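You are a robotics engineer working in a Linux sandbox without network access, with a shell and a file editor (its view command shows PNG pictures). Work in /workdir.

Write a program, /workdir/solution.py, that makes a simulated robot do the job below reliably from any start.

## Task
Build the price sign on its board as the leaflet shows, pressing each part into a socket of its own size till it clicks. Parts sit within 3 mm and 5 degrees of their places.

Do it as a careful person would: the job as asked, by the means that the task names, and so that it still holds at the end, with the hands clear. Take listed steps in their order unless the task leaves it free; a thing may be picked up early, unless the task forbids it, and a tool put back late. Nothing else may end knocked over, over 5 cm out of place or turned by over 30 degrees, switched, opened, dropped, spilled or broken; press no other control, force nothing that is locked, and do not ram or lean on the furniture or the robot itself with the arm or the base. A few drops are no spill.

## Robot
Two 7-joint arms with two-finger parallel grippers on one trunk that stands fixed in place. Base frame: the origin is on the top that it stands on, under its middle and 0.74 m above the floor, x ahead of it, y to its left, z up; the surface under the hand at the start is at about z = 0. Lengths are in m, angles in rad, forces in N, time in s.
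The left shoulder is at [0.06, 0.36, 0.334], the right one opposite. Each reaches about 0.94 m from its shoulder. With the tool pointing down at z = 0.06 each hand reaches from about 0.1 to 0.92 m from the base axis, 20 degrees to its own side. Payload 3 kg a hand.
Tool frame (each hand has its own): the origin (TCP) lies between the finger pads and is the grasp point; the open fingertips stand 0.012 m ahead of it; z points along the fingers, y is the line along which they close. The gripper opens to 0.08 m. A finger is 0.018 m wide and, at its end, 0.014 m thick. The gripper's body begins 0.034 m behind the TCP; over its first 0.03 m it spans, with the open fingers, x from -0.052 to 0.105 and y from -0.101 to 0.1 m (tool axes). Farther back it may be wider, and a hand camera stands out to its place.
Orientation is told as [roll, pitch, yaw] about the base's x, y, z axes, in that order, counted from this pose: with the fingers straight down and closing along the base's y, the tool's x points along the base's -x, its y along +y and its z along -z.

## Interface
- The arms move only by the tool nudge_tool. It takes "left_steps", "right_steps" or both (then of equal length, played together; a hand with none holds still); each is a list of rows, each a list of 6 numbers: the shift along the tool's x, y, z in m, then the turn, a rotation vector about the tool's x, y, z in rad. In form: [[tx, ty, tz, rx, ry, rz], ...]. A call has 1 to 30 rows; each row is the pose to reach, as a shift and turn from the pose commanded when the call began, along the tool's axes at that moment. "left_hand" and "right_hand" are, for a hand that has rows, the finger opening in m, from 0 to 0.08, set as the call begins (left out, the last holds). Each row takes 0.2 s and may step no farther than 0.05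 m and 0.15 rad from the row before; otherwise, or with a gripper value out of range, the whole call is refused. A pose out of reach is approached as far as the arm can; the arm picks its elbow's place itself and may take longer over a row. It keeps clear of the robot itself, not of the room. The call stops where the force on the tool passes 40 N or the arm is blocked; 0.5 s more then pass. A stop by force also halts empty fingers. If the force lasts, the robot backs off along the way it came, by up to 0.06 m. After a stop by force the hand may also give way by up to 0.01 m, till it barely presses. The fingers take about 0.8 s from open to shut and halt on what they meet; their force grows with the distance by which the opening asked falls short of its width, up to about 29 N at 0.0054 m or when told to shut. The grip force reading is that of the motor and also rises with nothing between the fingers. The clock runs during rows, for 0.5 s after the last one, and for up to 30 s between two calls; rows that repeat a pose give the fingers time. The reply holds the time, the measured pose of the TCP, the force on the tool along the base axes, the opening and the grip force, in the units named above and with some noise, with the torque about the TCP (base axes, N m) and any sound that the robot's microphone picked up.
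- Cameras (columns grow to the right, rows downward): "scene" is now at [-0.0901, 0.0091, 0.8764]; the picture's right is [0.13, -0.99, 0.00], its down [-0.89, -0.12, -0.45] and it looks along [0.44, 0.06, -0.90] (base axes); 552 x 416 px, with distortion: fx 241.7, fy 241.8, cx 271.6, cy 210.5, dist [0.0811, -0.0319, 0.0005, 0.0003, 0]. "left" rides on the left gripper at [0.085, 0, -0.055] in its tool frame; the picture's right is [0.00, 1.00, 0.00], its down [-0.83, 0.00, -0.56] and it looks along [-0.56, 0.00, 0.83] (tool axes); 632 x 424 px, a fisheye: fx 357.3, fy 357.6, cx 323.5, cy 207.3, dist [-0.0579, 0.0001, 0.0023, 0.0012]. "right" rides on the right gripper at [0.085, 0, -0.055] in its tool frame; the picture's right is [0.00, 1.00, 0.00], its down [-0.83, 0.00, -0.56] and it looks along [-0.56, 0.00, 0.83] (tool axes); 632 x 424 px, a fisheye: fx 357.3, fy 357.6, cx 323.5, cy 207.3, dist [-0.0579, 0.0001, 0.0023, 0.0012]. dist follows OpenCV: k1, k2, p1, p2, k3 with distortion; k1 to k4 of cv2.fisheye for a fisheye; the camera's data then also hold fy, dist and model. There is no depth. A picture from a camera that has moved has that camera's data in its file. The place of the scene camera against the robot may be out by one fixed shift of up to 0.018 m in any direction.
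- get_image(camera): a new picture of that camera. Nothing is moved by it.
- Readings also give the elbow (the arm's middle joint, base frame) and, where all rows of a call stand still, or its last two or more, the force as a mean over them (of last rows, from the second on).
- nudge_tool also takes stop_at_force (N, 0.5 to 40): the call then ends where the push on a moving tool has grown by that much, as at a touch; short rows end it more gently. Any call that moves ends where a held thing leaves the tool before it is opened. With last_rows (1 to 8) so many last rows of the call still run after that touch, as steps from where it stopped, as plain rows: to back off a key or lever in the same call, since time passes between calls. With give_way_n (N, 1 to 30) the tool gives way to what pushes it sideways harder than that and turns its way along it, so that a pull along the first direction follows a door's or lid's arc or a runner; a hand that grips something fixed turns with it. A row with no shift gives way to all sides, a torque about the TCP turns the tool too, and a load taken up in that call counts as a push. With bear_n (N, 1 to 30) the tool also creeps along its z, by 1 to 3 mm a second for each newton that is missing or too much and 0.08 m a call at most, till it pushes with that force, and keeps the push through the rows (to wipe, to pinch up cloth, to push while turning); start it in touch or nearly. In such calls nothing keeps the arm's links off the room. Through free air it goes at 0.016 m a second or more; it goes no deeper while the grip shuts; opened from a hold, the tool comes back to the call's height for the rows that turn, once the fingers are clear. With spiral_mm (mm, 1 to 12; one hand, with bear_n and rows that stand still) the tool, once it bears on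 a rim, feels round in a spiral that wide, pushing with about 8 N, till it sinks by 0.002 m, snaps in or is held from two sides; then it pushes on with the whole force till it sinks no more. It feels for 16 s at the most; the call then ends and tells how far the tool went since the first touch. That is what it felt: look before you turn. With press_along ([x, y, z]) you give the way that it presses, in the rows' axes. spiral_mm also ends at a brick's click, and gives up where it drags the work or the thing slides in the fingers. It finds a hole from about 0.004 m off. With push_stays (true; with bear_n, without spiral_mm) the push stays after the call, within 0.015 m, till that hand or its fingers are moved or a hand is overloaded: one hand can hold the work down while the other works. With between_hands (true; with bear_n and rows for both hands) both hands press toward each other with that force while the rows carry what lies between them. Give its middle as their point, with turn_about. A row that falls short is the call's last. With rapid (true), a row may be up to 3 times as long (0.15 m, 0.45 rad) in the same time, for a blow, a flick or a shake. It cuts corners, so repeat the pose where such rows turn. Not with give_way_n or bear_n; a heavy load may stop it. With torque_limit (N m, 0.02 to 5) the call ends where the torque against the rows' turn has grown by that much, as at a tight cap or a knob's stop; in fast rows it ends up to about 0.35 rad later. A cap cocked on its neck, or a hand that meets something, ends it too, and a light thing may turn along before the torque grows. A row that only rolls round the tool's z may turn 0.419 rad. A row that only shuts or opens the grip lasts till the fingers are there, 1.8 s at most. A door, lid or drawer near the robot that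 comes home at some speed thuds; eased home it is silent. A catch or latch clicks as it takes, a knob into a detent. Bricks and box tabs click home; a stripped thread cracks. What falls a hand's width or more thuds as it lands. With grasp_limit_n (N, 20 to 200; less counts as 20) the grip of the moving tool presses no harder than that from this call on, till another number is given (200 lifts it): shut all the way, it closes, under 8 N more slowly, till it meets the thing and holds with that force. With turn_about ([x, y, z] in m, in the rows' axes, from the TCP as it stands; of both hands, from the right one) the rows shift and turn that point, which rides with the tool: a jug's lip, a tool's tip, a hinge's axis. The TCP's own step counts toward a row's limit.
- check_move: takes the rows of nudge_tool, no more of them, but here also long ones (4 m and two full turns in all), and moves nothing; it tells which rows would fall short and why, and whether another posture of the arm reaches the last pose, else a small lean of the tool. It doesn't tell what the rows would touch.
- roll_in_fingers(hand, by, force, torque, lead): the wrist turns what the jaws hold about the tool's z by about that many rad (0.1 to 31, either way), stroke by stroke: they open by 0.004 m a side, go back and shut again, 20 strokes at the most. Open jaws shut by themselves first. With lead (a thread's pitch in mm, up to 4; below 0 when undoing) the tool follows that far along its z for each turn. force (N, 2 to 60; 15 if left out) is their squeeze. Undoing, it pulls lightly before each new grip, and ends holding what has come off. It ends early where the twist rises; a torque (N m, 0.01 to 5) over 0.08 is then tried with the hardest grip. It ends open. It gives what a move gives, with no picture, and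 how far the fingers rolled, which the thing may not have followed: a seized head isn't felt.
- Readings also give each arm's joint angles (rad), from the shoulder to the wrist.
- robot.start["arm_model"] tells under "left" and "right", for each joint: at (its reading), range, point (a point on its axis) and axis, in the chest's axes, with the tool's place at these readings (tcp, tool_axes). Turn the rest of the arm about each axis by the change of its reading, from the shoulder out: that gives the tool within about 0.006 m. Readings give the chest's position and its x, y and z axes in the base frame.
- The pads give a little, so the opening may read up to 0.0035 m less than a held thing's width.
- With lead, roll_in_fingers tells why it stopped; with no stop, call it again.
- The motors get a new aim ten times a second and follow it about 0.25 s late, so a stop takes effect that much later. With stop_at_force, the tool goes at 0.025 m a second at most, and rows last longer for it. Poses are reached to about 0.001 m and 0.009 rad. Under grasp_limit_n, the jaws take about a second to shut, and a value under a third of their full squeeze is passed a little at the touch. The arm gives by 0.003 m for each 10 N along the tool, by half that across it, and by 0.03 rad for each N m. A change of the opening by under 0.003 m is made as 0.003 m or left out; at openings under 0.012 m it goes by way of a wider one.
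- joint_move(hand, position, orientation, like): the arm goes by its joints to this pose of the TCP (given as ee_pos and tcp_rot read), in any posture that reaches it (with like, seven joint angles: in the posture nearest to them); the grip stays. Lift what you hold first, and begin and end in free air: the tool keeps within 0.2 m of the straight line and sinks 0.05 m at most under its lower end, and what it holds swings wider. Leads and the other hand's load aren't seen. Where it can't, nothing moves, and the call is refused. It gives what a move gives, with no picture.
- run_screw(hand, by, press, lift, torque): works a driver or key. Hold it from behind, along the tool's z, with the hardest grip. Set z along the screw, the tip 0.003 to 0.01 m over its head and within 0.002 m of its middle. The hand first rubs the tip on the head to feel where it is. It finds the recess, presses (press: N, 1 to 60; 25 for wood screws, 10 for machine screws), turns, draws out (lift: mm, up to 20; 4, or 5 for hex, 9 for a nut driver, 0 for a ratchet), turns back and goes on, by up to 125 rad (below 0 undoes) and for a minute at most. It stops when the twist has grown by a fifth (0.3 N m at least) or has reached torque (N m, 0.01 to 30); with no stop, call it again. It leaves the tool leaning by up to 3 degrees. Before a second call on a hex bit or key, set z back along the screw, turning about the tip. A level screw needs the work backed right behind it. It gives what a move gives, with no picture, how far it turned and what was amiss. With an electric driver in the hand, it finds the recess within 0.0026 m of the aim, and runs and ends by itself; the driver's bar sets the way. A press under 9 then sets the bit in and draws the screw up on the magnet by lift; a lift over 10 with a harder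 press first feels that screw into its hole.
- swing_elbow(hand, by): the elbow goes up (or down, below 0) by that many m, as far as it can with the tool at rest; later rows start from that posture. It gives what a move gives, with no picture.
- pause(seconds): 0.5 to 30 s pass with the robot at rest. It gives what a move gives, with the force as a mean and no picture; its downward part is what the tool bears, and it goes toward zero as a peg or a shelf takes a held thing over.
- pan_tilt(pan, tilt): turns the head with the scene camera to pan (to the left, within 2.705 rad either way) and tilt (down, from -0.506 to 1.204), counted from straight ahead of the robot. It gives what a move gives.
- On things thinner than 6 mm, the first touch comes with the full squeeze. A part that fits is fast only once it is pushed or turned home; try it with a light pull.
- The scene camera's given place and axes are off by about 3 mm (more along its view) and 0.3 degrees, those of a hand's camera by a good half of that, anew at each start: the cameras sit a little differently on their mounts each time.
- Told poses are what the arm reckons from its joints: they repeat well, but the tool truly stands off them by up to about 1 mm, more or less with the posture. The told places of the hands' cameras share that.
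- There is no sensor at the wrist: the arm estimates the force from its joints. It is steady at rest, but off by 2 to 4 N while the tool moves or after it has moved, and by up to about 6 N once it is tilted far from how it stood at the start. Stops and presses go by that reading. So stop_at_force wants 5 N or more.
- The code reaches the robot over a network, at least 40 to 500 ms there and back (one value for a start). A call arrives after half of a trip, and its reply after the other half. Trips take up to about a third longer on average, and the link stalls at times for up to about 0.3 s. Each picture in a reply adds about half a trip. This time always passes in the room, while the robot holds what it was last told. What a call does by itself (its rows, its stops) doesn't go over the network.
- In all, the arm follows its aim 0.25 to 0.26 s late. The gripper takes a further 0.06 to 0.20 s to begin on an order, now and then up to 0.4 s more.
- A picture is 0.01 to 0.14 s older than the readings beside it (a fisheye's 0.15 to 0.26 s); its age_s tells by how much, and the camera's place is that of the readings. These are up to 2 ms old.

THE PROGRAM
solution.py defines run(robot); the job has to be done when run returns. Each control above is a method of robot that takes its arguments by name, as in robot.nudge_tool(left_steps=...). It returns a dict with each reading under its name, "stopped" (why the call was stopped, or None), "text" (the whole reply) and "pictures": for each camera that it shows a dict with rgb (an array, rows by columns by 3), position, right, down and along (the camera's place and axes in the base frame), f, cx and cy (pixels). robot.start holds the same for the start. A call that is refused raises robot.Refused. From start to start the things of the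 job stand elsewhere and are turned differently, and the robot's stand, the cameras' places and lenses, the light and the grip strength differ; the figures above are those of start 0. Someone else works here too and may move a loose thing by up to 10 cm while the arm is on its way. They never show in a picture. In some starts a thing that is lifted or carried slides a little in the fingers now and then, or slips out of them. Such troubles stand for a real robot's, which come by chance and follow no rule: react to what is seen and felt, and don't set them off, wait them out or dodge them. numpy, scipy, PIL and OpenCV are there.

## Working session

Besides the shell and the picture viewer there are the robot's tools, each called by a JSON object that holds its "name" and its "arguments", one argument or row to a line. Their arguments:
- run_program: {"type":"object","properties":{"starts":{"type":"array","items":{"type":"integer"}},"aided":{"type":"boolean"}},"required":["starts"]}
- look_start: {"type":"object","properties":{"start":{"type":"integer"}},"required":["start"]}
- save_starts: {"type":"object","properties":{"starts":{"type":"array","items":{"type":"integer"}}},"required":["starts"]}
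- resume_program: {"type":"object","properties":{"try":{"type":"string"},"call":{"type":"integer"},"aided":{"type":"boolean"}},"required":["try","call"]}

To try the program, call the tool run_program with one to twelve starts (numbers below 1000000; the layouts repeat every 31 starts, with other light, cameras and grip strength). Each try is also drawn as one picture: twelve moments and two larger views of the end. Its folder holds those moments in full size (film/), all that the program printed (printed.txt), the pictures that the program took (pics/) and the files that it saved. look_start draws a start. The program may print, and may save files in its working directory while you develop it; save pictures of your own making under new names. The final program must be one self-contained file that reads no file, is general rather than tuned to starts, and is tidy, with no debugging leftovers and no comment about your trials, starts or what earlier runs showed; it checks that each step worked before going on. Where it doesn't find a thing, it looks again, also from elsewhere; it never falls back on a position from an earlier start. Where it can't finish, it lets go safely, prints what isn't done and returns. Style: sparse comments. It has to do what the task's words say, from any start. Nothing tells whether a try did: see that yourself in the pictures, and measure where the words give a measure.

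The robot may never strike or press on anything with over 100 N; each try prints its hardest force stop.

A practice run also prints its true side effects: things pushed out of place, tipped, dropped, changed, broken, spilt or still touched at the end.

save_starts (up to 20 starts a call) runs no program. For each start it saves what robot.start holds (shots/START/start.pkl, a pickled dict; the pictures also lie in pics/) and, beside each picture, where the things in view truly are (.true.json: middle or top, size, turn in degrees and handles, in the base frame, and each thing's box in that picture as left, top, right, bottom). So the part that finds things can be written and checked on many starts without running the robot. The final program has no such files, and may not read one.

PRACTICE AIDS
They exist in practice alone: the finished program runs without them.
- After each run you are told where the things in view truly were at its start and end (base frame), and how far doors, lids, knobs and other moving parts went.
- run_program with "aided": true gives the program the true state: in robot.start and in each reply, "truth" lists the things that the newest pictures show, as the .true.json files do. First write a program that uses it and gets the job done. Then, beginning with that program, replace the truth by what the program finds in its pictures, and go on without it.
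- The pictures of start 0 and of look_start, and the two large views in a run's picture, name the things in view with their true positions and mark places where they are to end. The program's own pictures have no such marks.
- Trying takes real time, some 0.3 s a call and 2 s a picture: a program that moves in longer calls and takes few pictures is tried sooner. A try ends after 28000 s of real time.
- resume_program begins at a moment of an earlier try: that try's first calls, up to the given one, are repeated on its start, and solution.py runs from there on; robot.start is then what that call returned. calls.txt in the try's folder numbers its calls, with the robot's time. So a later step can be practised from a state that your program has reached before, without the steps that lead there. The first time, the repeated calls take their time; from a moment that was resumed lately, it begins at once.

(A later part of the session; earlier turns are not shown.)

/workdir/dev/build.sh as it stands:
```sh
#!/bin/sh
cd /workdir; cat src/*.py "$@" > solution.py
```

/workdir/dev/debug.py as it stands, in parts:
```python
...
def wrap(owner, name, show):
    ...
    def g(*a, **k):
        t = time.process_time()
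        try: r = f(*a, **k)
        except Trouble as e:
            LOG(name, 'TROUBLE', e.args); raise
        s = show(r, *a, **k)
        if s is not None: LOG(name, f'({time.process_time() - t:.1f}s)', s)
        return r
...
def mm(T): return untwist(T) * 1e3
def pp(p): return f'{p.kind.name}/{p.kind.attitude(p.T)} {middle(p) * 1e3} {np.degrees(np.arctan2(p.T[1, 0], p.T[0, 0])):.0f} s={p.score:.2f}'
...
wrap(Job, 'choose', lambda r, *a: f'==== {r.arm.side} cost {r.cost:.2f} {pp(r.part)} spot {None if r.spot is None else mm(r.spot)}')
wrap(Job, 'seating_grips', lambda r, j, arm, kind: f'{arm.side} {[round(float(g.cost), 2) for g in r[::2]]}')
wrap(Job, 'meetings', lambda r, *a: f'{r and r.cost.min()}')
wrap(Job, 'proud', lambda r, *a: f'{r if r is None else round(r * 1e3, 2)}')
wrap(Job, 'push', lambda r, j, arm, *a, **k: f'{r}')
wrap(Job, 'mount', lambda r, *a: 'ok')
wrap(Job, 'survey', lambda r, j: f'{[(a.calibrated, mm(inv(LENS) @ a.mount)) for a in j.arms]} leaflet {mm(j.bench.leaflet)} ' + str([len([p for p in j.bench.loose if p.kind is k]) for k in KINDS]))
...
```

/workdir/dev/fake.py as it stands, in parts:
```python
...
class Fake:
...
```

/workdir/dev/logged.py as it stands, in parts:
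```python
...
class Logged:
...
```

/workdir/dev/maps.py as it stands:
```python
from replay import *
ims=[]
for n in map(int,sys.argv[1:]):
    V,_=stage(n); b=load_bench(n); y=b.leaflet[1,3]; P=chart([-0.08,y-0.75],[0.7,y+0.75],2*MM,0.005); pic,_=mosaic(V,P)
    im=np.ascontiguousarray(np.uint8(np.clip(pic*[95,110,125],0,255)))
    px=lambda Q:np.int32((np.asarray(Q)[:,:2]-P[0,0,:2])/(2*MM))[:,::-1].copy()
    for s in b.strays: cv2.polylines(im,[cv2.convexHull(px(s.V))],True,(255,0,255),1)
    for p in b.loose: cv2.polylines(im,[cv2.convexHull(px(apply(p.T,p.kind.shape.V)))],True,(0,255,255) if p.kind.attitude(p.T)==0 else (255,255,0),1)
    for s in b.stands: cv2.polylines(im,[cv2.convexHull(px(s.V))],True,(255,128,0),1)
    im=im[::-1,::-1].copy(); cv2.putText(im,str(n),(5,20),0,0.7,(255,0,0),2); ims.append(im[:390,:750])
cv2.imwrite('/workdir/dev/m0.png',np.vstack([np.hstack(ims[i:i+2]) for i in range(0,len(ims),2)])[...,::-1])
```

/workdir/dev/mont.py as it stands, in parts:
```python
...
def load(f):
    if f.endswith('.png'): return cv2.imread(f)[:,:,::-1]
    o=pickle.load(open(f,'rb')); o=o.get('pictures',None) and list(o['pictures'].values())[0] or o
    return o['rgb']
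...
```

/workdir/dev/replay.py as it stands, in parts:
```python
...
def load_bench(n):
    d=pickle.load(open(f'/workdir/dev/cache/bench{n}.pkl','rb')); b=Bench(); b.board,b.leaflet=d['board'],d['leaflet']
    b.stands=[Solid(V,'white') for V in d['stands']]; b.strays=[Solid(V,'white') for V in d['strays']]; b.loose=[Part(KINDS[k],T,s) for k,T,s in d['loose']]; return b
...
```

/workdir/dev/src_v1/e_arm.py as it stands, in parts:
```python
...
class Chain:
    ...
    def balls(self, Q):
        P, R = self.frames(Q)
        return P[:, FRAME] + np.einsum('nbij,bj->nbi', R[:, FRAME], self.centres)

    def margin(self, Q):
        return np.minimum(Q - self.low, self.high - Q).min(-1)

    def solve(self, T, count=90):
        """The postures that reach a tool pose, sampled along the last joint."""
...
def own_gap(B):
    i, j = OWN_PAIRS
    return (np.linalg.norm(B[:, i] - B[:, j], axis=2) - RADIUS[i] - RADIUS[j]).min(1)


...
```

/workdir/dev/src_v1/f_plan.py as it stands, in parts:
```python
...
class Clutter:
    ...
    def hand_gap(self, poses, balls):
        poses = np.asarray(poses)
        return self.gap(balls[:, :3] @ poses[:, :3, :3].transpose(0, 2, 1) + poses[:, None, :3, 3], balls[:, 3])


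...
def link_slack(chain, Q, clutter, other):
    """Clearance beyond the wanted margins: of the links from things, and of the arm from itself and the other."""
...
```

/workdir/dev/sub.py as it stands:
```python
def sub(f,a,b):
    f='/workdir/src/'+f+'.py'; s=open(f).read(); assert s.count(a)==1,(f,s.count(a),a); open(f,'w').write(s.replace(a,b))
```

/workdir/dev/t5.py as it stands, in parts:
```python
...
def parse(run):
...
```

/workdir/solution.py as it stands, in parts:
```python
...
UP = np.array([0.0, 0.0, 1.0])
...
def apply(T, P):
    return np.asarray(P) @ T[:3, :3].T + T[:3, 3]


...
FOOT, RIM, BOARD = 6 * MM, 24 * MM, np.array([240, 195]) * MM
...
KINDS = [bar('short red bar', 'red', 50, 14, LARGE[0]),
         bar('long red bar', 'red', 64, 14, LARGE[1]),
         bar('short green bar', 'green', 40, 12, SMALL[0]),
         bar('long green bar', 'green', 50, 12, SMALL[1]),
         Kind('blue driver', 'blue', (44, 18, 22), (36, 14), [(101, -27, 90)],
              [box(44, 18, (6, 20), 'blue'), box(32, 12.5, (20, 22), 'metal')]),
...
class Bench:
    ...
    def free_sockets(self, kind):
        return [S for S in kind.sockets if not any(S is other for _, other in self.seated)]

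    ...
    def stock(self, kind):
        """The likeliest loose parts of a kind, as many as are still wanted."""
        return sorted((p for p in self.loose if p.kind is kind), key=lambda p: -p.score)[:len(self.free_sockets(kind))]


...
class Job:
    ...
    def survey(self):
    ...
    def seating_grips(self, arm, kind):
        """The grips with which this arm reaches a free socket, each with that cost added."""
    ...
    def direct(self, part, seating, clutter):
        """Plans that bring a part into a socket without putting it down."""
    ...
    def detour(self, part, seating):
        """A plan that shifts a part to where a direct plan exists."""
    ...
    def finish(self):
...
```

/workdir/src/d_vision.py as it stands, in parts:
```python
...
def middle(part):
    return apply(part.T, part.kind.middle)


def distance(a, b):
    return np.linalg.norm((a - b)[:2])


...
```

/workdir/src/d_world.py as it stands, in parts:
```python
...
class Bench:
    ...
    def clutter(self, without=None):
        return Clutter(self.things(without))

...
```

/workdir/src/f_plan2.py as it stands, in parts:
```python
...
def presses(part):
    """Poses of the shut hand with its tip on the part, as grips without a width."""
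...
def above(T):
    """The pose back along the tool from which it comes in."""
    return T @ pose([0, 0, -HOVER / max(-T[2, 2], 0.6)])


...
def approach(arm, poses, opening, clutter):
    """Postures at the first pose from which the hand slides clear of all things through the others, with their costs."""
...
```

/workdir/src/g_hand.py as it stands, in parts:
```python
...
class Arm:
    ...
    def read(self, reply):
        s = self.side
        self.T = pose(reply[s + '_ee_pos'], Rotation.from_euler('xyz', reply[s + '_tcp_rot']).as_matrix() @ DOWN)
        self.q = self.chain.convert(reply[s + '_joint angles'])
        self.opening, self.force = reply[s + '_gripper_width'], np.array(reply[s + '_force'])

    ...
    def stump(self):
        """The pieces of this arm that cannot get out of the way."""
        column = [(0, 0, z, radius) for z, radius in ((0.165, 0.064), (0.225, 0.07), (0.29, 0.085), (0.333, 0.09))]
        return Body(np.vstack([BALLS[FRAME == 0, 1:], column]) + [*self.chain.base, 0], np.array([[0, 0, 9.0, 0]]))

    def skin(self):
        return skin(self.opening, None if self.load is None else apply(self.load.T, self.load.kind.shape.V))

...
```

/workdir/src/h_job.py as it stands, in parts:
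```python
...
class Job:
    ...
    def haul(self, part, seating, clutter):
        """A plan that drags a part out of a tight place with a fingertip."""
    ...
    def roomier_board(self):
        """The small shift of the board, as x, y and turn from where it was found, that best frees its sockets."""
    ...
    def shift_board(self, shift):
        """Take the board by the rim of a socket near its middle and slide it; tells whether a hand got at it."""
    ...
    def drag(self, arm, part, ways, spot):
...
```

```bash
cd /workdir/dev; export OMP_NUM_THREADS=1; cat > e1.py <<'E'
from sub import sub
sub('d_things','((0.089, 0), (0.102, 0.035), (0.102, 0.125))','((0.089, 0), (0.097, 0.035), (0.097, 0.125))')
E
python3 e1.py
python3 - <<'E'
s=open('/workdir/dev/debug.py').read()
s=s.replace("""wrap(Job, 'seating_grips', lambda r, j, arm, kind: f'{arm.side} {[round(float(g.cost), 2) for g in r[::2]]}')
""","""wrap(Job, 'seating_grips', lambda r, j, arm, *a: f'{arm.side} {[round(float(g.cost), 2) for g in r[::2]]}' if sys._getframe(3).f_code.co_name == 'mount' or sys._getframe(2).f_code.co_name == 'mount' else None)
wrap(Job, 'roomier_board', lambda r, *a: f'{r}')
wrap(Job, 'shift_board', lambda r, j, *a: f'{r} {j.board_shift * 1e3}')
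wrap(Job, 'drag', lambda r, *a: 'done')
wrap(Job, 'rescue', lambda r, *a: 'done')
wrap(Job, 'set_down', lambda r, *a: 'done')
wrap(Job, 'hand_over', lambda r, *a: 'done')
wrap(Job, 'insert', lambda r, *a: 'done')
wrap(Job, 'pick', lambda r, *a: 'done')
wrap(Job, 'go', lambda r, *a: None)
wrap(Bench, 'find_askew', lambda r, *a: f'{r and pp(r)}')
wrap(Arm, 'bear', lambda r, a, *x, **k: f'clicked {a.clicked}')
""").replace("""wrap(Job, 'push', lambda r, j, arm, *a, **k: f'{r}')
""","")
open('/workdir/dev/debug.py','w').write(s)
E
(timeout 560 python3 fake.py 7 1 2 3 4 6 8 10 12 13 > f0.txt 2>&1 &  timeout 560 python3 fake.py 5 15 16 17 18 19 21 22 23 24 > f1.txt 2>&1; wait); cat f0.txt f1.txt | cut -c1-400
```

```text
7 34s moves 163 short 0 max 8.7 {'detour': 3, 'drag long gree [ 138. -440.]': 1, 'drag visor [374.  63.]': 1}  
1 27s moves 154 short 0 max 5.1 {'detour': 4, 'drag visor [489.  37.]': 1}  
2 37s moves 181 short 0 max 7.4 {'detour': 4, 'drag long red  [159. 254.]': 1, 'drag visor [154. 505.]': 1}  
3 32s moves 175 short 0 max 5.6 {'detour': 5, 'drag long red  [487.  25.]': 1, 'drag visor [134.  29.]': 1}  
4 24s moves 161 short 0 max 2.8 {}  
6 32s moves 142 short 0 max 6.7 {'drag yellow do [178. 291.]': 1, 'drag visor [  77. -178.]': 1}  
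8 32s moves 159 short 0 max 4.7 {'detour': 5, 'drag visor [167. -16.]': 1}  
10 30s moves 197 short 0 max 5.9 {'detour': 3, 'drag visor [ 71. -84.]': 1}  
12 60s moves 216 short 0 max 5.2 {'detour': 15, 'no hand gets at the long green bar': 12} LEFT ['long green bar/0 [ 98.1  457.01   6.  ] -57 s=0.88']
13 30s moves 162 short 0 max 4.2 {'detour': 4}  
5 34s moves 169 short 0 max 8.6 {'detour': 3, 'drag short gre [ 145. -435.]': 1, 'drag visor [ 480. -149.]': 1}  
15 36s moves 174 short 0 max 6.4 {'detour': 3, 'drag visor [477. 231.]': 1, 'drag visor [204. 485.]': 1}  
16 37s moves 187 short 0 max 6.2 {'detour': 2, 'drag visor [479. 181.]': 1, 'drag visor [260. 328.]': 1}  
17 29s moves 157 short 0 max 7.3 {'detour': 3, 'drag short gre [ 144. -279.]': 1, 'drag visor [489. -62.]': 1, 'drag visor [470.  98.]': 1}  
18 25s moves 169 short 0 max 4.3 {'detour': 4}  
19 26s moves 144 short 0 max 3.7 {'detour': 2}  
21 23s moves 157 short 0 max 4.9 {'detour': 2, 'shift [-11.    19.05   0.  ] at 17 True': 1}  
22 36s moves 184 short 0 max 6.2 {'detour': 3, 'drag long gree [102. -25.]': 1, 'drag visor [185. 202.]': 1}  
23 29s moves 165 short 0 max 5.2 {'detour': 7, 'drag visor [ 481. -176.]': 1}  
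24 26s moves 169 short 0 max 4.4 {'detour': 5, 'drag visor [ 449. -282.]': 1}  
```

```bash
cd /workdir/dev; export OMP_NUM_THREADS=1; cat > t11.py <<'E'
from fake import *
for n,at in ((12,(0.098,0.457)),):
    start=pickle.load(open(f'/workdir/shots/{n}/start.pkl','rb')); robot=Fake(start); job=Job(robot); b=job.bench=load_bench(n)
    part=min(b.loose,key=lambda p:distance(middle(p),np.array([*at,0]))); print(pp(part), part.T[:3,2], b.leaflet[:3,3], b.board[:3,3])
    print([pp(p) for p in b.loose if distance(middle(p),middle(part))<0.15])
    cl=b.clutter(part)
    gs=presses(part); gaps=np.array([cl.hand_gap([part.T@g.G],skin(0))[0] for g in gs])
    for i in np.argsort(-gaps)[:8]:
        g=gs[i]; T=part.T@g.G
        out=[]
        for a in job.arms:
            Q=a.chain.solve(T); Q=Q[a.chain.margin(Q)>0.06] if len(Q) else Q
            out.append((len(Q), len(Q) and round(1e3*own_gap(a.chain.balls(Q)).max(),1), len(Q) and round(1e3*link_slack(a.chain,Q,cl,a.other.stump()).max(),1), len(approach(a,[above(T),T],0,cl)[0])))
        print(round(gaps[i]*1e3,1), round(g.cost,2), 'r',round(1e3*np.hypot(T[0,3]-0.06,T[1,3]-0.36)), T[:3,2], T[:3,0], out)
E
python3 t11.py; python3 maps.py 12
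```

```text
long green bar/0 [ 98.1  457.01   6.  ] -57 s=0.88 [-0.84 -0.55  0.  ] [0.53 0.61 0.  ] [0.12 0.68 0.02]
['long green bar/0 [ 98.1  457.01   6.  ] -57 s=0.88']
-2.7 2.3 r 118 [-0.21 -0.79 -0.58] [-0.15 -0.56  0.81] [(48, np.float64(16.6), np.float64(-1.4), 0), (0, 0, 0, 0)]
-3.7 2.3 r 118 [-0.   -0.81 -0.58] [-0.   -0.58  0.81] [(47, np.float64(14.3), np.float64(-3.7), 0), (0, 0, 0, 0)]
-4.5 2.3 r 118 [-0.41 -0.7  -0.58] [-0.29 -0.5   0.81] [(50, np.float64(15.4), np.float64(-2.6), 0), (0, 0, 0, 0)]
-5.1 2.3 r 118 [ 0.21 -0.79 -0.58] [ 0.15 -0.56  0.81] [(45, np.float64(4.4), np.float64(-13.6), 0), (0, 0, 0, 0)]
-5.1 1.25 r 116 [-0.21 -0.79 -0.58] [-0.15 -0.56  0.81] [(48, np.float64(14.0), np.float64(-4.0), 0), (0, 0, 0, 0)]
-5.5 2.3 r 118 [-0.58 -0.58 -0.58] [-0.41 -0.41  0.81] [(51, np.float64(5.0), np.float64(-13.0), 0), (0, 0, 0, 0)]
-5.6 2.3 r 117 [-0.7  -0.41 -0.58] [-0.5  -0.29  0.81] [(51, np.float64(-5.3), np.float64(-23.3), 0), (0, 0, 0, 0)]
-5.6 2.3 r 117 [ 0.41 -0.7  -0.58] [ 0.29 -0.5   0.81] [(45, np.float64(-11.9), np.float64(-29.9), 0), (0, 0, 0, 0)]
```

View /workdir/dev/m0.png

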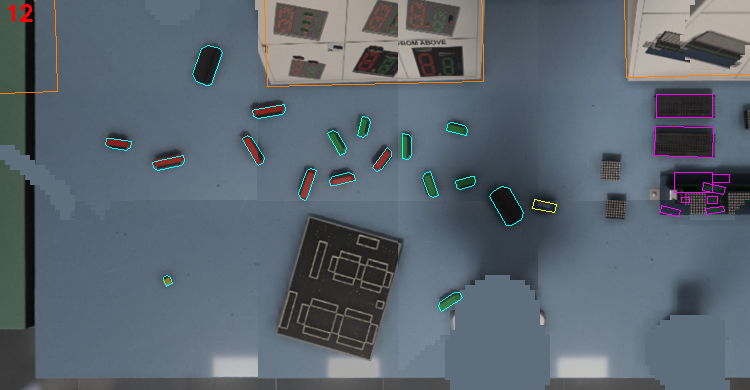

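```bash
cd /workdir/dev; export OMP_NUM_THREADS=1; cat > e1.py <<'E'
from sub import sub
sub('f_plan2','''    for along, aside in itertools.product((0, 0.3, -0.3), (0, 0.0035, -0.0035)):
        p = apply(part.T, [along * kind.length, 0, (kind.height + FOOT) / 2]) + aside * np.cross(UP, part.T[:3, 0]) + UP
''','''    for along, aside in itertools.product((0, 0.44, -0.44), (0, 0.0035, -0.0035)):
        p = apply(part.T, [along * (kind.length - kind.width), 0, (kind.height + FOOT) / 2]) + aside * np.cross(UP, part.T[:3, 0]) + UP
''')
sub('f_plan2','(0, 0.5, -0.45, 0.8, 0.95)','(0, 0.5, -0.45, 0.8, 0.98)')
E
python3 e1.py; python3 t11.py | head -5
cat > probe9.py <<'E'


def run(robot):
    global ROBOT
    ROBOT = Logged(robot)
    try:
        job = Job(ROBOT); job.survey(); b = job.bench
        for kind in KINDS:
            seating = {arm: job.seating_grips(arm, kind, b.board, b.free_sockets(kind), b.clutter()) for arm in job.arms}
            for part in b.stock(kind):
                cl = b.clutter(part)
                if not (job.direct(part, seating, cl) or job.detour(part, seating, cl)):
                    for plan in job.haul(part, seating, cl):
                        print('drag', pp(part), '->', plan.spot[:2, 3] * 1e3 - part.T[:2, 3] * 1e3, plan.cost)
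                        try: job.drag(plan.arm, part, plan.ways, plan.spot)
                        except Trouble as t: print(t.args)
                        print('   now', [pp(p) for p in b.loose if p.kind is kind and distance(middle(p), middle(part)) < 0.15])
        if distance(b.board[:3, 3], np.zeros(3)) < 0.26:
            shift = job.roomier_board(); print('shift', shift, mm(b.board))
            if shift is not None: print(job.shift_board(shift), job.board_shift, mm(b.board))
        job.finish()
    except Exception:
        traceback.print_exc(file=ROBOT.log); raise
E
cd ..; dev/build.sh dev/logged.py dev/debug.py dev/probe9.py; python3 -c "import ast;ast.parse(open('solution.py').read())"
```

```text
long green bar/0 [ 98.1  457.01   6.  ] -57 s=0.88 [-0.84 -0.55  0.  ] [0.53 0.61 0.  ] [0.12 0.68 0.02]
['long green bar/0 [ 98.1  457.01   6.  ] -57 s=0.88']
0.6 2.47 r 120 [-0.   -0.83 -0.56] [-0.   -0.56  0.83] [(46, np.float64(15.4), np.float64(-2.6), 45), (0, 0, 0, 0)]
0.6 2.47 r 120 [-0.21 -0.8  -0.56] [-0.14 -0.54  0.83] [(48, np.float64(18.1), np.float64(0.1), 46), (0, 0, 0, 0)]
0.0 2.47 r 120 [-0.42 -0.72 -0.56] [-0.28 -0.48  0.83] [(50, np.float64(16.5), np.float64(-1.5), 53), (0, 0, 0, 0)]
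```

{"name": "run_program", "arguments": {
  "starts": [12,5,7,26,16,9],
  "aided": true
}}

```text
start 12: the program ran to its end; ended at 64 s after 23 calls; force stops 0; side effects: none; picture: runs/022_start12/film.png
truly, at the start (base frame, m): sign board middle [0.123, 0.677, 0.012], turned -16.0 degrees; short red bar middle [0.343, 0.674, 0.007], turned -78.0 degrees; short red bar middle [0.41, 1.12, 0.007], turned 82.0 degrees; short red bar middle [0.38, 0.591, 0.007], turned 142.0 degrees; long red bar middle [0.332, 0.744, 0.007], turned 70.0 degrees; long red bar middle [0.374, 1.018, 0.007], turned -168.0 degrees; long red bar middle [0.476, 0.819, 0.007], turned -170.0 degrees; long red bar middle [0.401, 0.849, 0.007], turned -59.0 degrees; short green bar middle [0.444, 0.442, 0.006], turned -103.0 degrees; short green bar middle [0.334, 0.425, 0.006], turned 106.0 degrees; short green bar middle [0.446, 0.629, 0.006], turned 167.0 degrees; long green bar middle [0.33, 0.498, 0.006], turned 108.0 degrees; long green bar middle [0.408, 0.543, 0.006], turned -91.0 degrees; long green bar middle [0.416, 0.682, 0.006], turned -60.0 degrees; long green bar middle [0.099, 0.46, 0.006], turned 33.0 degrees; yellow dot middle [0.14, 1.021, 0.007], turned 27.0 degrees
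truly, at the end (base frame, m): sign board middle [0.123, 0.677, 0.012], turned -16.0 degrees; short red bar middle [0.343, 0.674, 0.007], turned -78.0 degrees; short red bar middle [0.38, 0.591, 0.007], turned 142.0 degrees; long red bar middle [0.332, 0.744, 0.007], turned 70.0 degrees; long red bar middle [0.374, 1.018, 0.007], turned -168.0 degrees; long red bar middle [0.476, 0.819, 0.007], turned -170.0 degrees; long red bar middle [0.401, 0.849, 0.007], turned -59.0 degrees; short green bar middle [0.444, 0.442, 0.006], turned -103.0 degrees; short green bar middle [0.334, 0.425, 0.006], turned 106.0 degrees; short green bar middle [0.446, 0.629, 0.006], turned 167.0 degrees; long green bar middle [0.33, 0.498, 0.006], turned 108.0 degrees; long green bar middle [0.408, 0.543, 0.006], turned -91.0 degrees; long green bar middle [0.416, 0.682, 0.006], turned -60.0 degrees; long green bar middle [0.099, 0.46, 0.006], turned 33.0 degrees; yellow dot middle [0.14, 1.021, 0.007], turned 27.0 degrees; blue driver middle [0.288, 0.267, 0.01], turned 168.0 degrees

start 5: the program ran to its end; ended at 111 s after 43 calls; force stops 0; side effects: none; picture: runs/022_start5/film.png
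truly, at the start (base frame, m): sign board middle [0.325, 0.0, 0.012], turned -90.0 degrees; short red bar middle [0.239, 0.321, 0.007], turned -7.0 degrees; short red bar middle [0.338, 0.389, 0.007], turned 4.0 degrees; short red bar middle [0.27, 0.278, 0.007], turned -5.0 degrees; long red bar middle [0.142, -0.051, 0.007], turned -121.0 degrees; long red bar middle [0.135, 0.044, 0.007], turned 84.0 degrees; long red bar middle [0.38, 0.165, 0.007], turned 122.0 degrees; long red bar middle [0.144, 0.18, 0.007], turned 148.0 degrees; short green bar middle [0.18, -0.128, 0.006], turned 26.0 degrees; short green bar middle [0.488, -0.067, 0.006], turned -157.0 degrees; long green bar middle [0.354, -0.305, 0.006], turned -27.0 degrees; long green bar middle [0.144, -0.199, 0.006], turned 127.0 degrees; long green bar middle [0.357, -0.233, 0.006], turned -22.0 degrees; long green bar middle [0.295, -0.304, 0.006], turned -169.0 degrees; yellow dot middle [0.343, 0.227, 0.007], turned -47.0 degrees; blue driver middle [0.539, -0.319, 0.01], turned 1.0 degrees
truly, at the end (base frame, m): sign board middle [0.325, 0.0, 0.012], turned -90.0 degrees; short red bar middle [0.239, 0.321, 0.007], turned -7.0 degrees; short red bar middle [0.338, 0.389, 0.007], turned 4.0 degrees; short red bar middle [0.27, 0.278, 0.007], turned -5.0 degrees; long red bar middle [0.142, -0.051, 0.007], turned -121.0 degrees; long red bar middle [0.135, 0.044, 0.007], turned 84.0 degrees; long red bar middle [0.38, 0.165, 0.007], turned 122.0 degrees; long red bar middle [0.144, 0.18, 0.007], turned 148.0 degrees; short green bar middle [0.18, -0.128, 0.006], turned 26.0 degrees; short green bar middle [0.147, -0.435, 0.006], turned -145.0 degrees; short green bar middle [0.488, -0.067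, 0.006], turned -157.0 degrees; long green bar middle [0.354, -0.305, 0.006], turned -27.0 degrees; long green bar middle [0.144, -0.199, 0.006], turned 127.0 degrees; long green bar middle [0.357, -0.233, 0.006], turned -22.0 degrees; long green bar middle [0.295, -0.304, 0.006], turned -169.0 degrees; yellow dot middle [0.343, 0.227, 0.007], turned -47.0 degrees
drag short green bar/0 [ 145.74 -434.68    6.  ] -146 s=0.79 -> [130.   0.] 7.651971744168433
   now ['short green bar/0 [ 146.31 -435.1     6.  ] -145 s=0.75']
drag visor/0 [ 479.81 -148.04    5.67] -133 s=0.89 -> [-28.28 -28.28] 3.9088355426445323
   now ['visor/0 [ 474.18 -155.51    5.67] -134 s=0.82']

start 7: the program ran to its end; ended at 106 s after 41 calls; force stops 0; side effects: none; picture: runs/022_start7/film.png
truly, at the start (base frame, m): sign board middle [0.316, -0.11, 0.012], turned -87.0 degrees; short red bar middle [0.459, -0.062, 0.007], turned -97.0 degrees; short red bar middle [0.351, 0.14, 0.007], turned -95.0 degrees; short red bar middle [0.288, 0.069, 0.007], turned 127.0 degrees; long red bar middle [0.403, 0.314, 0.007], turned 114.0 degrees; long red bar middle [0.225, 0.192, 0.007], turned 93.0 degrees; long red bar middle [0.496, 0.081, 0.007], turned -155.0 degrees; long red bar middle [0.102, 0.02, 0.007], turned 112.0 degrees; short green bar middle [0.462, -0.457, 0.006], turned -4.0 degrees; short green bar middle [0.449, -0.341, 0.006], turned -159.0 degrees; short green bar middle [0.29, -0.302, 0.006], turned 87.0 degrees; long green bar middle [0.359, -0.468, 0.006], turned -80.0 degrees; long green bar middle [0.299, -0.396, 0.006], turned -151.0 degrees; long green bar middle [0.14, -0.44, 0.006], turned -65.0 degrees; long green bar middle [0.063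, -0.221, 0.006], turned -50.0 degrees; yellow dot middle [0.286, 0.146, 0.007], turned -153.0 degrees
truly, at the end (base frame, m): sign board middle [0.316, -0.11, 0.012], turned -87.0 degrees; short red bar middle [0.459, -0.062, 0.007], turned -97.0 degrees; short red bar middle [0.351, 0.14, 0.007], turned -95.0 degrees; short red bar middle [0.288, 0.069, 0.007], turned 127.0 degrees; long red bar middle [0.403, 0.314, 0.007], turned 114.0 degrees; long red bar middle [0.225, 0.192, 0.007], turned 93.0 degrees; long red bar middle [0.496, 0.081, 0.007], turned -155.0 degrees; long red bar middle [0.102, 0.02, 0.007], turned 112.0 degrees; short green bar middle [0.462, -0.457, 0.006], turned -4.0 degrees; short green bar middle [0.449, -0.341, 0.006], turned -159.0 degrees; short green bar middle [0.29, -0.302, 0.006], turned 87.0 degrees; long green bar middle [0.359, -0.468, 0.006], turned -80.0 degrees; long green bar middle [0.299, -0.396, 0.006], turned -151.0 degrees; long green bar middle [0.139, -0.439, 0.006], turned -65.0 degrees; long green bar middle [0.063, -0.221, 0.006], turned -50.0 degrees; yellow dot middle [0.286, 0.146, 0.007], turned -153.0 degrees
drag long green bar/0 [ 138.63 -440.03    6.  ] -154 s=0.82 -> [  -0. -130.] 8.133820033614278
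   now ['long green bar/0 [ 138.3  -439.65    6.  ] -155 s=0.80']
drag visor/0 [374.    63.24   5.67] -152 s=0.95 -> [36.96 15.31] 4.224855779816808
   now ['visor/0 [374.01  63.74   5.67] -152 s=0.84']

start 26: the program ran to its end; ended at 87 s after 35 calls; force stops 0; side effects: none; picture: runs/022_start26/film.png
truly, at the start (base frame, m): sign board middle [0.216, 0.003, 0.012], turned 17.0 degrees; short red bar middle [0.197, 0.221, 0.007], turned 139.0 degrees; short red bar middle [0.35, 0.312, 0.007], turned 98.0 degrees; short red bar middle [0.038, 0.191, 0.007], turned -53.0 degrees; long red bar middle [0.376, 0.399, 0.007], turned -84.0 degrees; long red bar middle [0.237, 0.407, 0.007], turned -69.0 degrees; long red bar middle [0.415, 0.291, 0.007], turned -99.0 degrees; long red bar middle [0.27, 0.278, 0.007], turned -140.0 degrees; short green bar middle [0.074, -0.162, 0.006], turned 36.0 degrees; short green bar middle [0.219, -0.411, 0.006], turned 102.0 degrees; short green bar middle [0.424, 0.031, 0.006], turned -81.0 degrees; long green bar middle [0.415, -0.309, 0.006], turned -1.0 degrees; long green bar middle [0.422, -0.035, 0.006], turned -109.0 degrees; long green bar middle [0.188, -0.191, 0.006], turned 18.0 degrees; long green bar middle [0.273, -0.349, 0.006], turned -62.0 degrees; yellow dot middle [0.274, 0.495, 0.007], turned 2.0 degrees
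truly, at the end (base frame, m): sign board middle [0.248, -0.016, 0.012], turned 17.0 degrees; short red bar middle [0.197, 0.221, 0.007], turned 139.0 degrees; short red bar middle [0.35, 0.312, 0.007], turned 98.0 degrees; short red bar middle [0.038, 0.191, 0.007], turned -53.0 degrees; long red bar middle [0.376, 0.399, 0.007], turned -84.0 degrees; long red bar middle [0.237, 0.407, 0.007], turned -69.0 degrees; long red bar middle [0.415, 0.291, 0.007], turned -99.0 degrees; long red bar middle [0.27, 0.278, 0.007], turned -140.0 degrees; short green bar middle [0.074, -0.162, 0.006], turned 36.0 degrees; short green bar middle [0.219, -0.411, 0.006], turned 102.0 degrees; short green bar middle [0.424, 0.031, 0.006], turned -81.0 degrees; long green bar middle [0.415, -0.309, 0.006], turned -1.0 degrees; long green bar middle [0.422, -0.035, 0.006], turned -109.0 degrees; long green bar middle [0.188, -0.191, 0.006], turned 18.0 degrees; long green bar middle [0.273, -0.349, 0.006], turned -62.0 degrees; yellow dot middle [0.274, 0.495, 0.007], turned 2.0 degrees
shift [ 0.03 -0.02  0.  ] [214.08   1.81  24.     0.     0.   301.5 ]
True [ 0.03 -0.02 -0.01] [249.34 -15.01  24.     0.    -0.   291.45]

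start 16: the program ran to its end; ended at 106 s after 43 calls; force stops 1, the hardest at 40 N; side effects: none; picture: runs/022_start16/film.png
truly, at the start (base frame, m): sign board middle [0.325, 0.15, 0.012], turned -90.0 degrees; short red bar middle [0.407, 0.55, 0.007], turned 95.0 degrees; short red bar middle [0.291, 0.419, 0.007], turned 180.0 degrees; short red bar middle [0.227, 0.521, 0.007], turned 173.0 degrees; long red bar middle [0.346, 0.532, 0.007], turned 130.0 degrees; long red bar middle [0.4, 0.354, 0.007], turned -40.0 degrees; long red bar middle [0.219, 0.418, 0.007], turned 56.0 degrees; long red bar middle [0.47, 0.321, 0.007], turned -21.0 degrees; short green bar middle [0.427, -0.289, 0.006], turned -161.0 degrees; short green bar middle [0.365, -0.071, 0.006], turned 157.0 degrees; short green bar middle [0.464, -0.007, 0.006], turned -21.0 degrees; long green bar middle [0.165, 0.085, 0.006], turned 35.0 degrees; long green bar middle [0.454, -0.116, 0.006], turned 150.0 degrees; long green bar middle [0.225, -0.043, 0.006], turned 0.0 degrees; long green bar middle [0.495, -0.199, 0.006], turned 111.0 degrees; yellow dot middle [0.43, 0.423, 0.007], turned 32.0 degrees
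truly, at the end (base frame, m): sign board middle [0.325, 0.15, 0.012], turned -90.0 degrees; short red bar middle [0.407, 0.55, 0.007], turned 95.0 degrees; short red bar middle [0.291, 0.419, 0.007], turned 180.0 degrees; short red bar middle [0.227, 0.521, 0.007], turned 173.0 degrees; long red bar middle [0.346, 0.532, 0.007], turned 130.0 degrees; long red bar middle [0.4, 0.354, 0.007], turned -40.0 degrees; long red bar middle [0.219, 0.418, 0.007], turned 56.0 degrees; long red bar middle [0.47, 0.321, 0.007], turned -21.0 degrees; short green bar middle [0.427, -0.289, 0.006], turned -161.0 degrees; short green bar middle [0.365, -0.071, 0.006], turned 157.0 degrees; short green bar middle [0.464, -0.007, 0.006], turned -21.0 degrees; long green bar middle [0.165, 0.085, 0.006], turned 35.0 degrees; long green bar middle [0.454, -0.116, 0.006], turned 150.0 degrees; long green bar middle [0.225, -0.043, 0.006], turned 0.0 degrees; long green bar middle [0.495, -0.199, 0.006], turned 111.0 degrees; yellow dot middle [0.43, 0.423, 0.007], turned 32.0 degrees
drag visor/0 [478.11 180.77   5.67] -144 s=0.92 -> [-15.31 -36.96] 5.420966585073085
   now ['visor/0 [477.65 180.43   5.67] -144 s=0.85']
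drag visor/0 [259.5  327.87   5.67] -139 s=0.89 -> [36.96 15.31] 6.281498584929926
   now ['visor/0 [275.   333.6    5.67] -146 s=0.89']

start 9: the program ran to its end; ended at 93 s after 35 calls; force stops 0; side effects: none; picture: runs/022_start9/film.png
truly, at the start (base frame, m): sign board middle [0.21, 0.135, 0.012], turned -76.0 degrees; short red bar middle [0.33, 0.334, 0.007], turned 71.0 degrees; short red bar middle [0.256, 0.368, 0.007], turned 62.0 degrees; short red bar middle [0.344, 0.532, 0.007], turned -142.0 degrees; long red bar middle [0.472, 0.143, 0.007], turned -91.0 degrees; long red bar middle [0.405, 0.406, 0.007], turned 101.0 degrees; long red bar middle [0.365, 0.172, 0.007], turned -173.0 degrees; long red bar middle [0.261, 0.479, 0.007], turned 99.0 degrees; short green bar middle [0.273, -0.084, 0.006], turned -163.0 degrees; short green bar middle [0.39, -0.006, 0.006], turned 69.0 degrees; short green bar middle [0.403, -0.266, 0.006], turned -69.0 degrees; long green bar middle [0.36, -0.193, 0.006], turned -21.0 degrees; long green bar middle [0.558, -0.208, 0.006], turned -26.0 degrees; long green bar middle [0.446, 0.071, 0.006], turned -69.0 degrees; long green bar middle [0.208, -0.248, 0.006], turned -85.0 degrees; yellow dot middle [0.432, 0.484, 0.007], turned -118.0 degrees
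truly, at the end (base frame, m): sign board middle [0.246, 0.134, 0.012], turned -76.0 degrees; short red bar middle [0.33, 0.334, 0.007], turned 71.0 degrees; short red bar middle [0.256, 0.368, 0.007], turned 62.0 degrees; short red bar middle [0.344, 0.532, 0.007], turned -142.0 degrees; long red bar middle [0.472, 0.143, 0.007], turned -91.0 degrees; long red bar middle [0.405, 0.406, 0.007], turned 101.0 degrees; long red bar middle [0.365, 0.172, 0.007], turned -173.0 degrees; long red bar middle [0.261, 0.479, 0.007], turned 99.0 degrees; short green bar middle [0.273, -0.084, 0.006], turned -163.0 degrees; short green bar middle [0.39, -0.006, 0.006], turned 69.0 degrees; short green bar middle [0.403, -0.266, 0.006], turned -69.0 degrees; long green bar middle [0.36, -0.193, 0.006], turned -21.0 degrees; long green bar middle [0.558, -0.208, 0.006], turned -26.0 degrees; long green bar middle [0.446, 0.071, 0.006], turned -69.0 degrees; long green bar middle [0.208, -0.248, 0.006], turned -85.0 degrees; yellow dot middle [0.432, 0.484, 0.007], turned -118.0 degrees
shift [0.04 0.   0.  ] [  210.12   135.53    24.      -0.       0.   -1331.66]
True [ 0.04 -0.    0.01] [  245.5    133.57    24.      -0.      -0.   -1319.84]
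```

```bash
cd /workdir; for n in 5 7 16; do echo == $n; grep -n "" runs/022_start$n/log.txt | sed -n '/survey/,$p' | cut -d: -f2- | grep -v "note\|get_image\|fit_board\|joint_move" | cut -c1-420 | sed 's/q=\[[^]]*\]//'; done; cat runs/022_start12/printed.txt; tail -5 runs/022_start12/log.txt | cut -c1-600
```

```text
== 5
   # survey (29.9s) [(True, array([ 3.46,  0.39,  1.64, -0.06, -0.03, -0.2 ])), (True, array([ 0.84,  0.12,  0.7 ,  0.01, -0.06, -0.15]))] leaflet [536.    -0.01   0.     0.     0.     0.  ] [3, 4, 3, 4, 1, 1, 2]
21 [155] nudge_tool {'right_steps': '3 rows to [0. 0. 0. 0. 0. 0.]', 'right_hand': 0.0} -> t=68.4 p=[ 224.5 -466.    77.8]  F=[2.4, -0.1, -0.7] w=0.0 g=24.3 
23 [159] nudge_tool {'right_steps': '3 rows to [ -0.24  -0.4   67.25 -19.19   1.    12.89]'} -> t=70.9 p=[ 175.7 -438.3   39.2]  F=[1.5, 1.1, -0.5] w=0.0 g=24.7 
24 [160] nudge_tool {'right_steps': '1 rows to [ 1.23 -0.09 23.59  0.73 -4.   -0.49]', 'stop_at_force': 10} -> t=72.7 p=[ 158.6 -427.7   27.7]  F=[0.4, -0.1, -0.5] w=0.0 g=25.0 
25 [162] nudge_tool {'right_steps': '3 rows to [0. 0. 0. 0. 0. 0.]', 'bear_n': 7, 'press_along': [-0.8271403063563266, 0.002809965665353298, 0.5619884497867564]} -> t=74.2 p=[ 158.7 -427.7   26. ]  F=[1.2, 0.5, 8.2] w=0.0 g=25.3 
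   # bear (0.0s) clicked False
26 [166] nudge_tool {'right_steps': '13 rows to [-61.82  67.86 -92.05   0.     0.     0.  ]', 'bear_n': 7, 'press_along': [-0.8288225681229078, 0.003916548714455459, 0.5594978205644013]} -> t=77.7 p=[ 288.7 -428.2   17.2]  F=[-3.2, -0.3, 5.2] w=0.0 g=25.3 
   # bear (0.0s) clicked False
27 [167] nudge_tool {'right_steps': '4 rows to [  0.     0.   -91.67   0.     0.     0.  ]'} -> t=79.3 p=[ 353.2 -466.4   67.2]  F=[2.2, 0.4, -0.5] w=0.0 g=24.7 
29 [172] nudge_tool {'right_steps': '3 rows to [0. 0. 0. 0. 0. 0.]', 'right_hand': 0.08} -> t=84.1 p=[ 270.  -469.8  155.1]  F=[2.0, -0.6, 0.9] w=0.0796 g=0.0 
   # drag (1.5s) done
32 [183] nudge_tool {'right_steps': '3 rows to [0. 0. 0. 0. 0. 0.]', 'right_hand': 0.0} -> t=92.0 p=[ 477.5 -145.7   73.8]  F=[-0.1, 1.3, 1.4] w=0.0 g=24.7 
34 [186] nudge_tool {'right_steps': '2 rows to [-0.83 -0.17 29.62 -0.01 -4.    6.44]'} -> t=94.4 p=[ 478.4 -145.7   44.1]  F=[0.6, -0.9, 1.5] w=0.0 g=24.5 
35 [187] nudge_tool {'right_steps': '1 rows to [ 0.09  0.47 23.93  0.02  7.    6.44]', 'stop_at_force': 10} -> t=96.2 p=[ 478.2 -145.4   21.7]  F=[-0.2, -0.2, 5.4] w=0.0 g=25.3 
36 [189] nudge_tool {'right_steps': '3 rows to [0. 0. 0. 0. 0. 0.]', 'bear_n': 7, 'press_along': [-0.004999979166692708, 0.0019999736667356835, 0.9999855000517084]} -> t=97.7 p=[ 478.2 -145.4   21.6]  F=[-1.6, -0.3, 7.6] w=0.0 g=24.9 
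   # bear (0.0s) clicked False
37 [191] nudge_tool {'right_steps': '4 rows to [40.   -0.42  0.12  0.    0.    0.  ]', 'bear_n': 7, 'press_along': [-0.0029999955000020243, 0.003999971333403367, 0.9999875000500417]} -> t=99.3 p=[ 450.5 -172.7   21.5]  F=[1.9, 3.5, 6.0] w=0.0 g=25.1 
   # bear (0.0s) clicked False
38 [192] nudge_tool {'right_steps': '3 rows to [ -0.  -0. -55.   0.   0.   0.]'} -> t=100.8 p=[ 449.6 -173.4   75. ]  F=[0.9, 1.1, 0.9] w=0.0 g=24.8 
40 [197] nudge_tool {'right_steps': '3 rows to [0. 0. 0. 0. 0. 0.]', 'right_hand': 0.08} -> t=106.8 p=[ 505.3 -162.4  157. ]  F=[0.5, -1.4, 1.1] w=0.08 g=0.1 
   # drag (2.8s) done
== 7
   # survey (30.6s) [(True, array([ 2.21, -1.18,  1.71,  0.02,  0.17,  0.3 ])), (True, array([-1.32,  0.46,  0.95, -0.02,  0.14,  0.32]))] leaflet [ 540.   -116.54    0.      0.      0.     24.  ] [3, 4, 3, 4, 1, 1, 2]
21 [150] nudge_tool {'right_steps': '3 rows to [0. 0. 0. 0. 0. 0.]', 'right_hand': 0.0} -> t=67.3 p=[ 222.2 -470.4   77.6]  F=[-2.2, -1.3, 3.0] w=0.0 g=19.5 
23 [153] nudge_tool {'right_steps': '3 rows to [-0.62  0.08 66.14 -0.09  3.    1.41]'} -> t=69.2 p=[ 175.1 -442.9   39.8]  F=[-1.7, -0.6, 3.4] w=0.0 g=19.4 
24 [154] nudge_tool {'right_steps': '2 rows to [ 0.98 -0.05 24.23  0.74 -2.    0.84]', 'stop_at_force': 10} -> t=70.9 p=[ 157.2 -432.8   27.9]  F=[-1.4, -2.2, 2.6] w=0.0 g=19.2 
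25 [156] nudge_tool {'right_steps': '3 rows to [0. 0. 0. 0. 0. 0.]', 'bear_n': 7, 'press_along': [-0.8316097538486191, -0.0011107201376952536, 0.555359328367333]} -> t=72.2 p=[ 157.4 -432.8   26.2]  F=[-1.6, -1.2, 3.9] w=0.0 g=19.4 
   # bear (0.0s) clicked False
26 [159] nudge_tool {'right_steps': '14 rows to [ -36.19 -112.38  -54.41    0.      0.      0.  ]', 'bear_n': 7, 'press_along': [-0.8316097538486191, -0.0011107201376952536, 0.555359328367333]} -> t=75.6 p=[ 157.3 -563.    21.3]  F=[-1.5, -1.5, 2.9] w=0.0 g=19.4 
   # bear (0.0s) clicked False
27 [160] nudge_tool {'right_steps': '4 rows to [  0.    -0.   -91.67   0.     0.     0.  ]'} -> t=77.1 p=[ 223.4 -600.7   72.2]  F=[-1.3, -0.9, 1.6] w=0.0 g=19.9 
29 [163] nudge_tool {'right_steps': '3 rows to [0. 0. 0. 0. 0. 0.]', 'right_hand': 0.08} -> t=81.4 p=[ 216.9 -505.   150. ]  F=[-3.3, -0.2, 2.1] w=0.0797 g=0.0 
   # drag (1.2s) done
32 [172] nudge_tool {'left_steps': '3 rows to [0. 0. 0. 0. 0. 0.]', 'left_hand': 0.0} -> t=88.6 p=[373.   66.1  74.5]  F=[1.9, -1.6, 1.3] w=0.0 g=17.9 
34 [175] nudge_tool {'left_steps': '2 rows to [ 0.79  0.47 30.33  3.01  2.99  3.36]'} -> t=90.8 p=[372.   66.4  43.6]  F=[-0.1, -0.1, 0.6] w=0.0 g=18.1 
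35 [177] nudge_tool {'left_steps': '1 rows to [-0.46  0.33 23.42 -2.97 -7.01 -7.64]', 'stop_at_force': 10} -> t=92.6 p=[372.7  66.3  28. ]  F=[1.6, -1.6, 1.7] w=0.0 g=18.0 stopped in row 1 (left hand): the force on the tool changed by as much as was asked; the commanded pose now lies on the row's line, as far along as the tool got stopped in row 1 (left hand): the force on
36 [178] nudge_tool {'left_steps': '3 rows to [  0.   0. -55.   0.   0.   0.]'} -> t=93.8 p=[371.6  67.1  82. ]  F=[0.4, -1.9, -0.9] w=0.0 g=18.0 
38 [183] nudge_tool {'left_steps': '3 rows to [0. 0. 0. 0. 0. 0.]', 'left_hand': 0.08} -> t=99.3 p=[431.9  71.1 157.1]  F=[0.0, -2.4, 0.2] w=0.0795 g=0.1 
   # drag (3.9s) done
== 16
   # survey (28.7s) [(True, array([-2.06, -1.47,  3.55, -0.02, -0.13, -0.12])), (True, array([ 0.6 , -0.22,  0.97, -0.03, -0.  , -0.08]))] leaflet [544.   152.59   0.     0.     0.   -12.  ] [3, 4, 3, 4, 1, 1, 2]
20 [126] nudge_tool {'left_steps': '3 rows to [0. 0. 0. 0. 0. 0.]', 'left_hand': 0.0} -> t=61.4 p=[476.6 182.6  73.9]  F=[1.7, -0.2, -0.7] w=0.0 g=22.2 
22 [131] nudge_tool {'left_steps': '2 rows to [ 0.45  0.43 29.73  1.99 -2.01  6.55]'} -> t=63.5 p=[476.3 183.6  44.2]  F=[1.2, 0.2, -2.3] w=0.0 g=22.0 
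23 [133] nudge_tool {'left_steps': '2 rows to [ 0.16 -0.56 24.03  2.   -2.   -1.45]', 'stop_at_force': 10} -> t=65.3 p=[476.7 182.5  28. ]  F=[0.8, 0.8, 2.0] w=0.0 g=22.3 stopped in row 2 (left hand): the force on the tool changed by as much as was asked; the commanded pose now lies on the row's line, as far along as the tool got stopped in row 2 (left hand): the force on 
24 [135] nudge_tool {'left_steps': '3 rows to [  0.   0. -55.   0.   0.   0.]'} -> t=66.6 p=[476.1 183.4  82.8]  F=[2.3, 0.0, -2.3] w=0.0 g=22.2 
26 [141] nudge_tool {'left_steps': '3 rows to [0. 0. 0. 0. 0. 0.]', 'left_hand': 0.08} -> t=72.4 p=[510.1 162.1 157. ]  F=[1.6, 0.0, -0.1] w=0.0796 g=0.0 
   # drag (3.2s) done
31 [157] nudge_tool {'right_steps': '3 rows to [0. 0. 0. 0. 0. 0.]', 'right_hand': 0.0} -> t=85.2 p=[257.9 330.   74. ]  F=[2.8, 0.3, -1.5] w=0.0 g=23.7 
33 [161] nudge_tool {'right_steps': '2 rows to [ 0.33 -0.34 29.83  3.   -0.    1.74]'} -> t=87.3 p=[258.  329.6  44.5]  F=[0.7, 0.4, 1.7] w=0.0 g=23.3 
34 [162] nudge_tool {'right_steps': '2 rows to [-0.09 -0.29 24.33 -3.   -1.    1.74]', 'stop_at_force': 10} -> t=89.0 p=[258.3 330.   21.6]  F=[1.0, -1.6, 0.2] w=0.0 g=24.0 
35 [163] nudge_tool {'right_steps': '3 rows to [0. 0. 0. 0. 0. 0.]', 'bear_n': 7, 'press_along': [-0.0009999998333333415, 0.004999976666703333, 0.9999870000323332]} -> t=90.3 p=[258.4 330.1  21.5]  F=[-0.5, -6.9, 7.5] w=0.0 g=23.7 
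   # bear (0.0s) clicked False
36 [166] nudge_tool {'right_steps': '5 rows to [  5.09 -39.68   0.1    0.     0.     0.  ]', 'bear_n': 7, 'press_along': [-0.003999989333341867, 0.001999982666698934, 0.9999900000273334]} -> t=92.3 p=[293.2 344.8  22. ]  F=[2.1, -1.3, -1.1] w=0.0 g=0.0 stopped in row 5 (right hand): the force on the tool passed its limit at 40 N (the readings are from after the stop); the 
   # bear (0.0s) clicked False
37 [168] nudge_tool {'right_steps': '3 rows to [  0.   0. -55.   0.   0.   0.]'} -> t=93.6 p=[292.4 345.   77.1]  F=[2.0, -1.7, -0.5] w=0.0 g=0.1  stops so far: 1, the hardest at 40 N
   # drag (3.0s) done
20 [106] joint_move {'hand': 'right', 'position': [0.3394, -0.2, 0.3267], 'like': [0.42, -0.33, -0.03, -2.41, 0.21, 1.52, 0.34], 'orientation': [0.0, 0.5972, 0.0]} -> t=52.3 p=[ 339.4 -200.1  326.7] q=[ 0.37 -0.33  0.01 -2.41  0.21  1.52  0.33] F=[2.3, -0.7, -0.3] w=0.08 g=0.1 
21 [107] get_image {'camera': 'right'} ->  
   # survey (28.7s) [(True, array([-0.27, -2.34,  5.48, -0.02,  0.15,  0.29])), (True, array([-0.72,  1.04, -4.13, -0.03,  0.07,  0.23]))] leaflet [534.   607.23   0.     0.     0.    24.  ] [3, 4, 3, 4, 1, 1, 2]
22 [136] joint_move {'hand': 'left', 'position': [0.4204, 0.2869, 0.3883], 'like': [-0.2, -0.6, 0.0, -2.5, 0.0, 1.9, -0.53], 'orientation': [0.0, 0.0, 0.334]} -> t=62.9 p=[420.7 287.6 387.8] q=[-0.18 -0.6  -0.01 -2.5  -0.01  1.9  -0.52] F=[-0.4, 0.6, -0.4] w=0.08 g=0.0 
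23 [138] joint_move {'hand': 'right', 'position': [0.4204, -0.2869, 0.3883], 'like': [0.2, -0.6, 0.0, -2.5, 0.0, 1.9, 0.33], 'orientation': [0.0, 0.0, -0.128]} -> t=64.2 p=[ 420.4 -286.9  387.8] q=[ 0.19 -0.6   0.01 -2.5   0.    1.9   0.33] F=[0.8, 1.5, -0.7] w=0.08 g=0.1 
```

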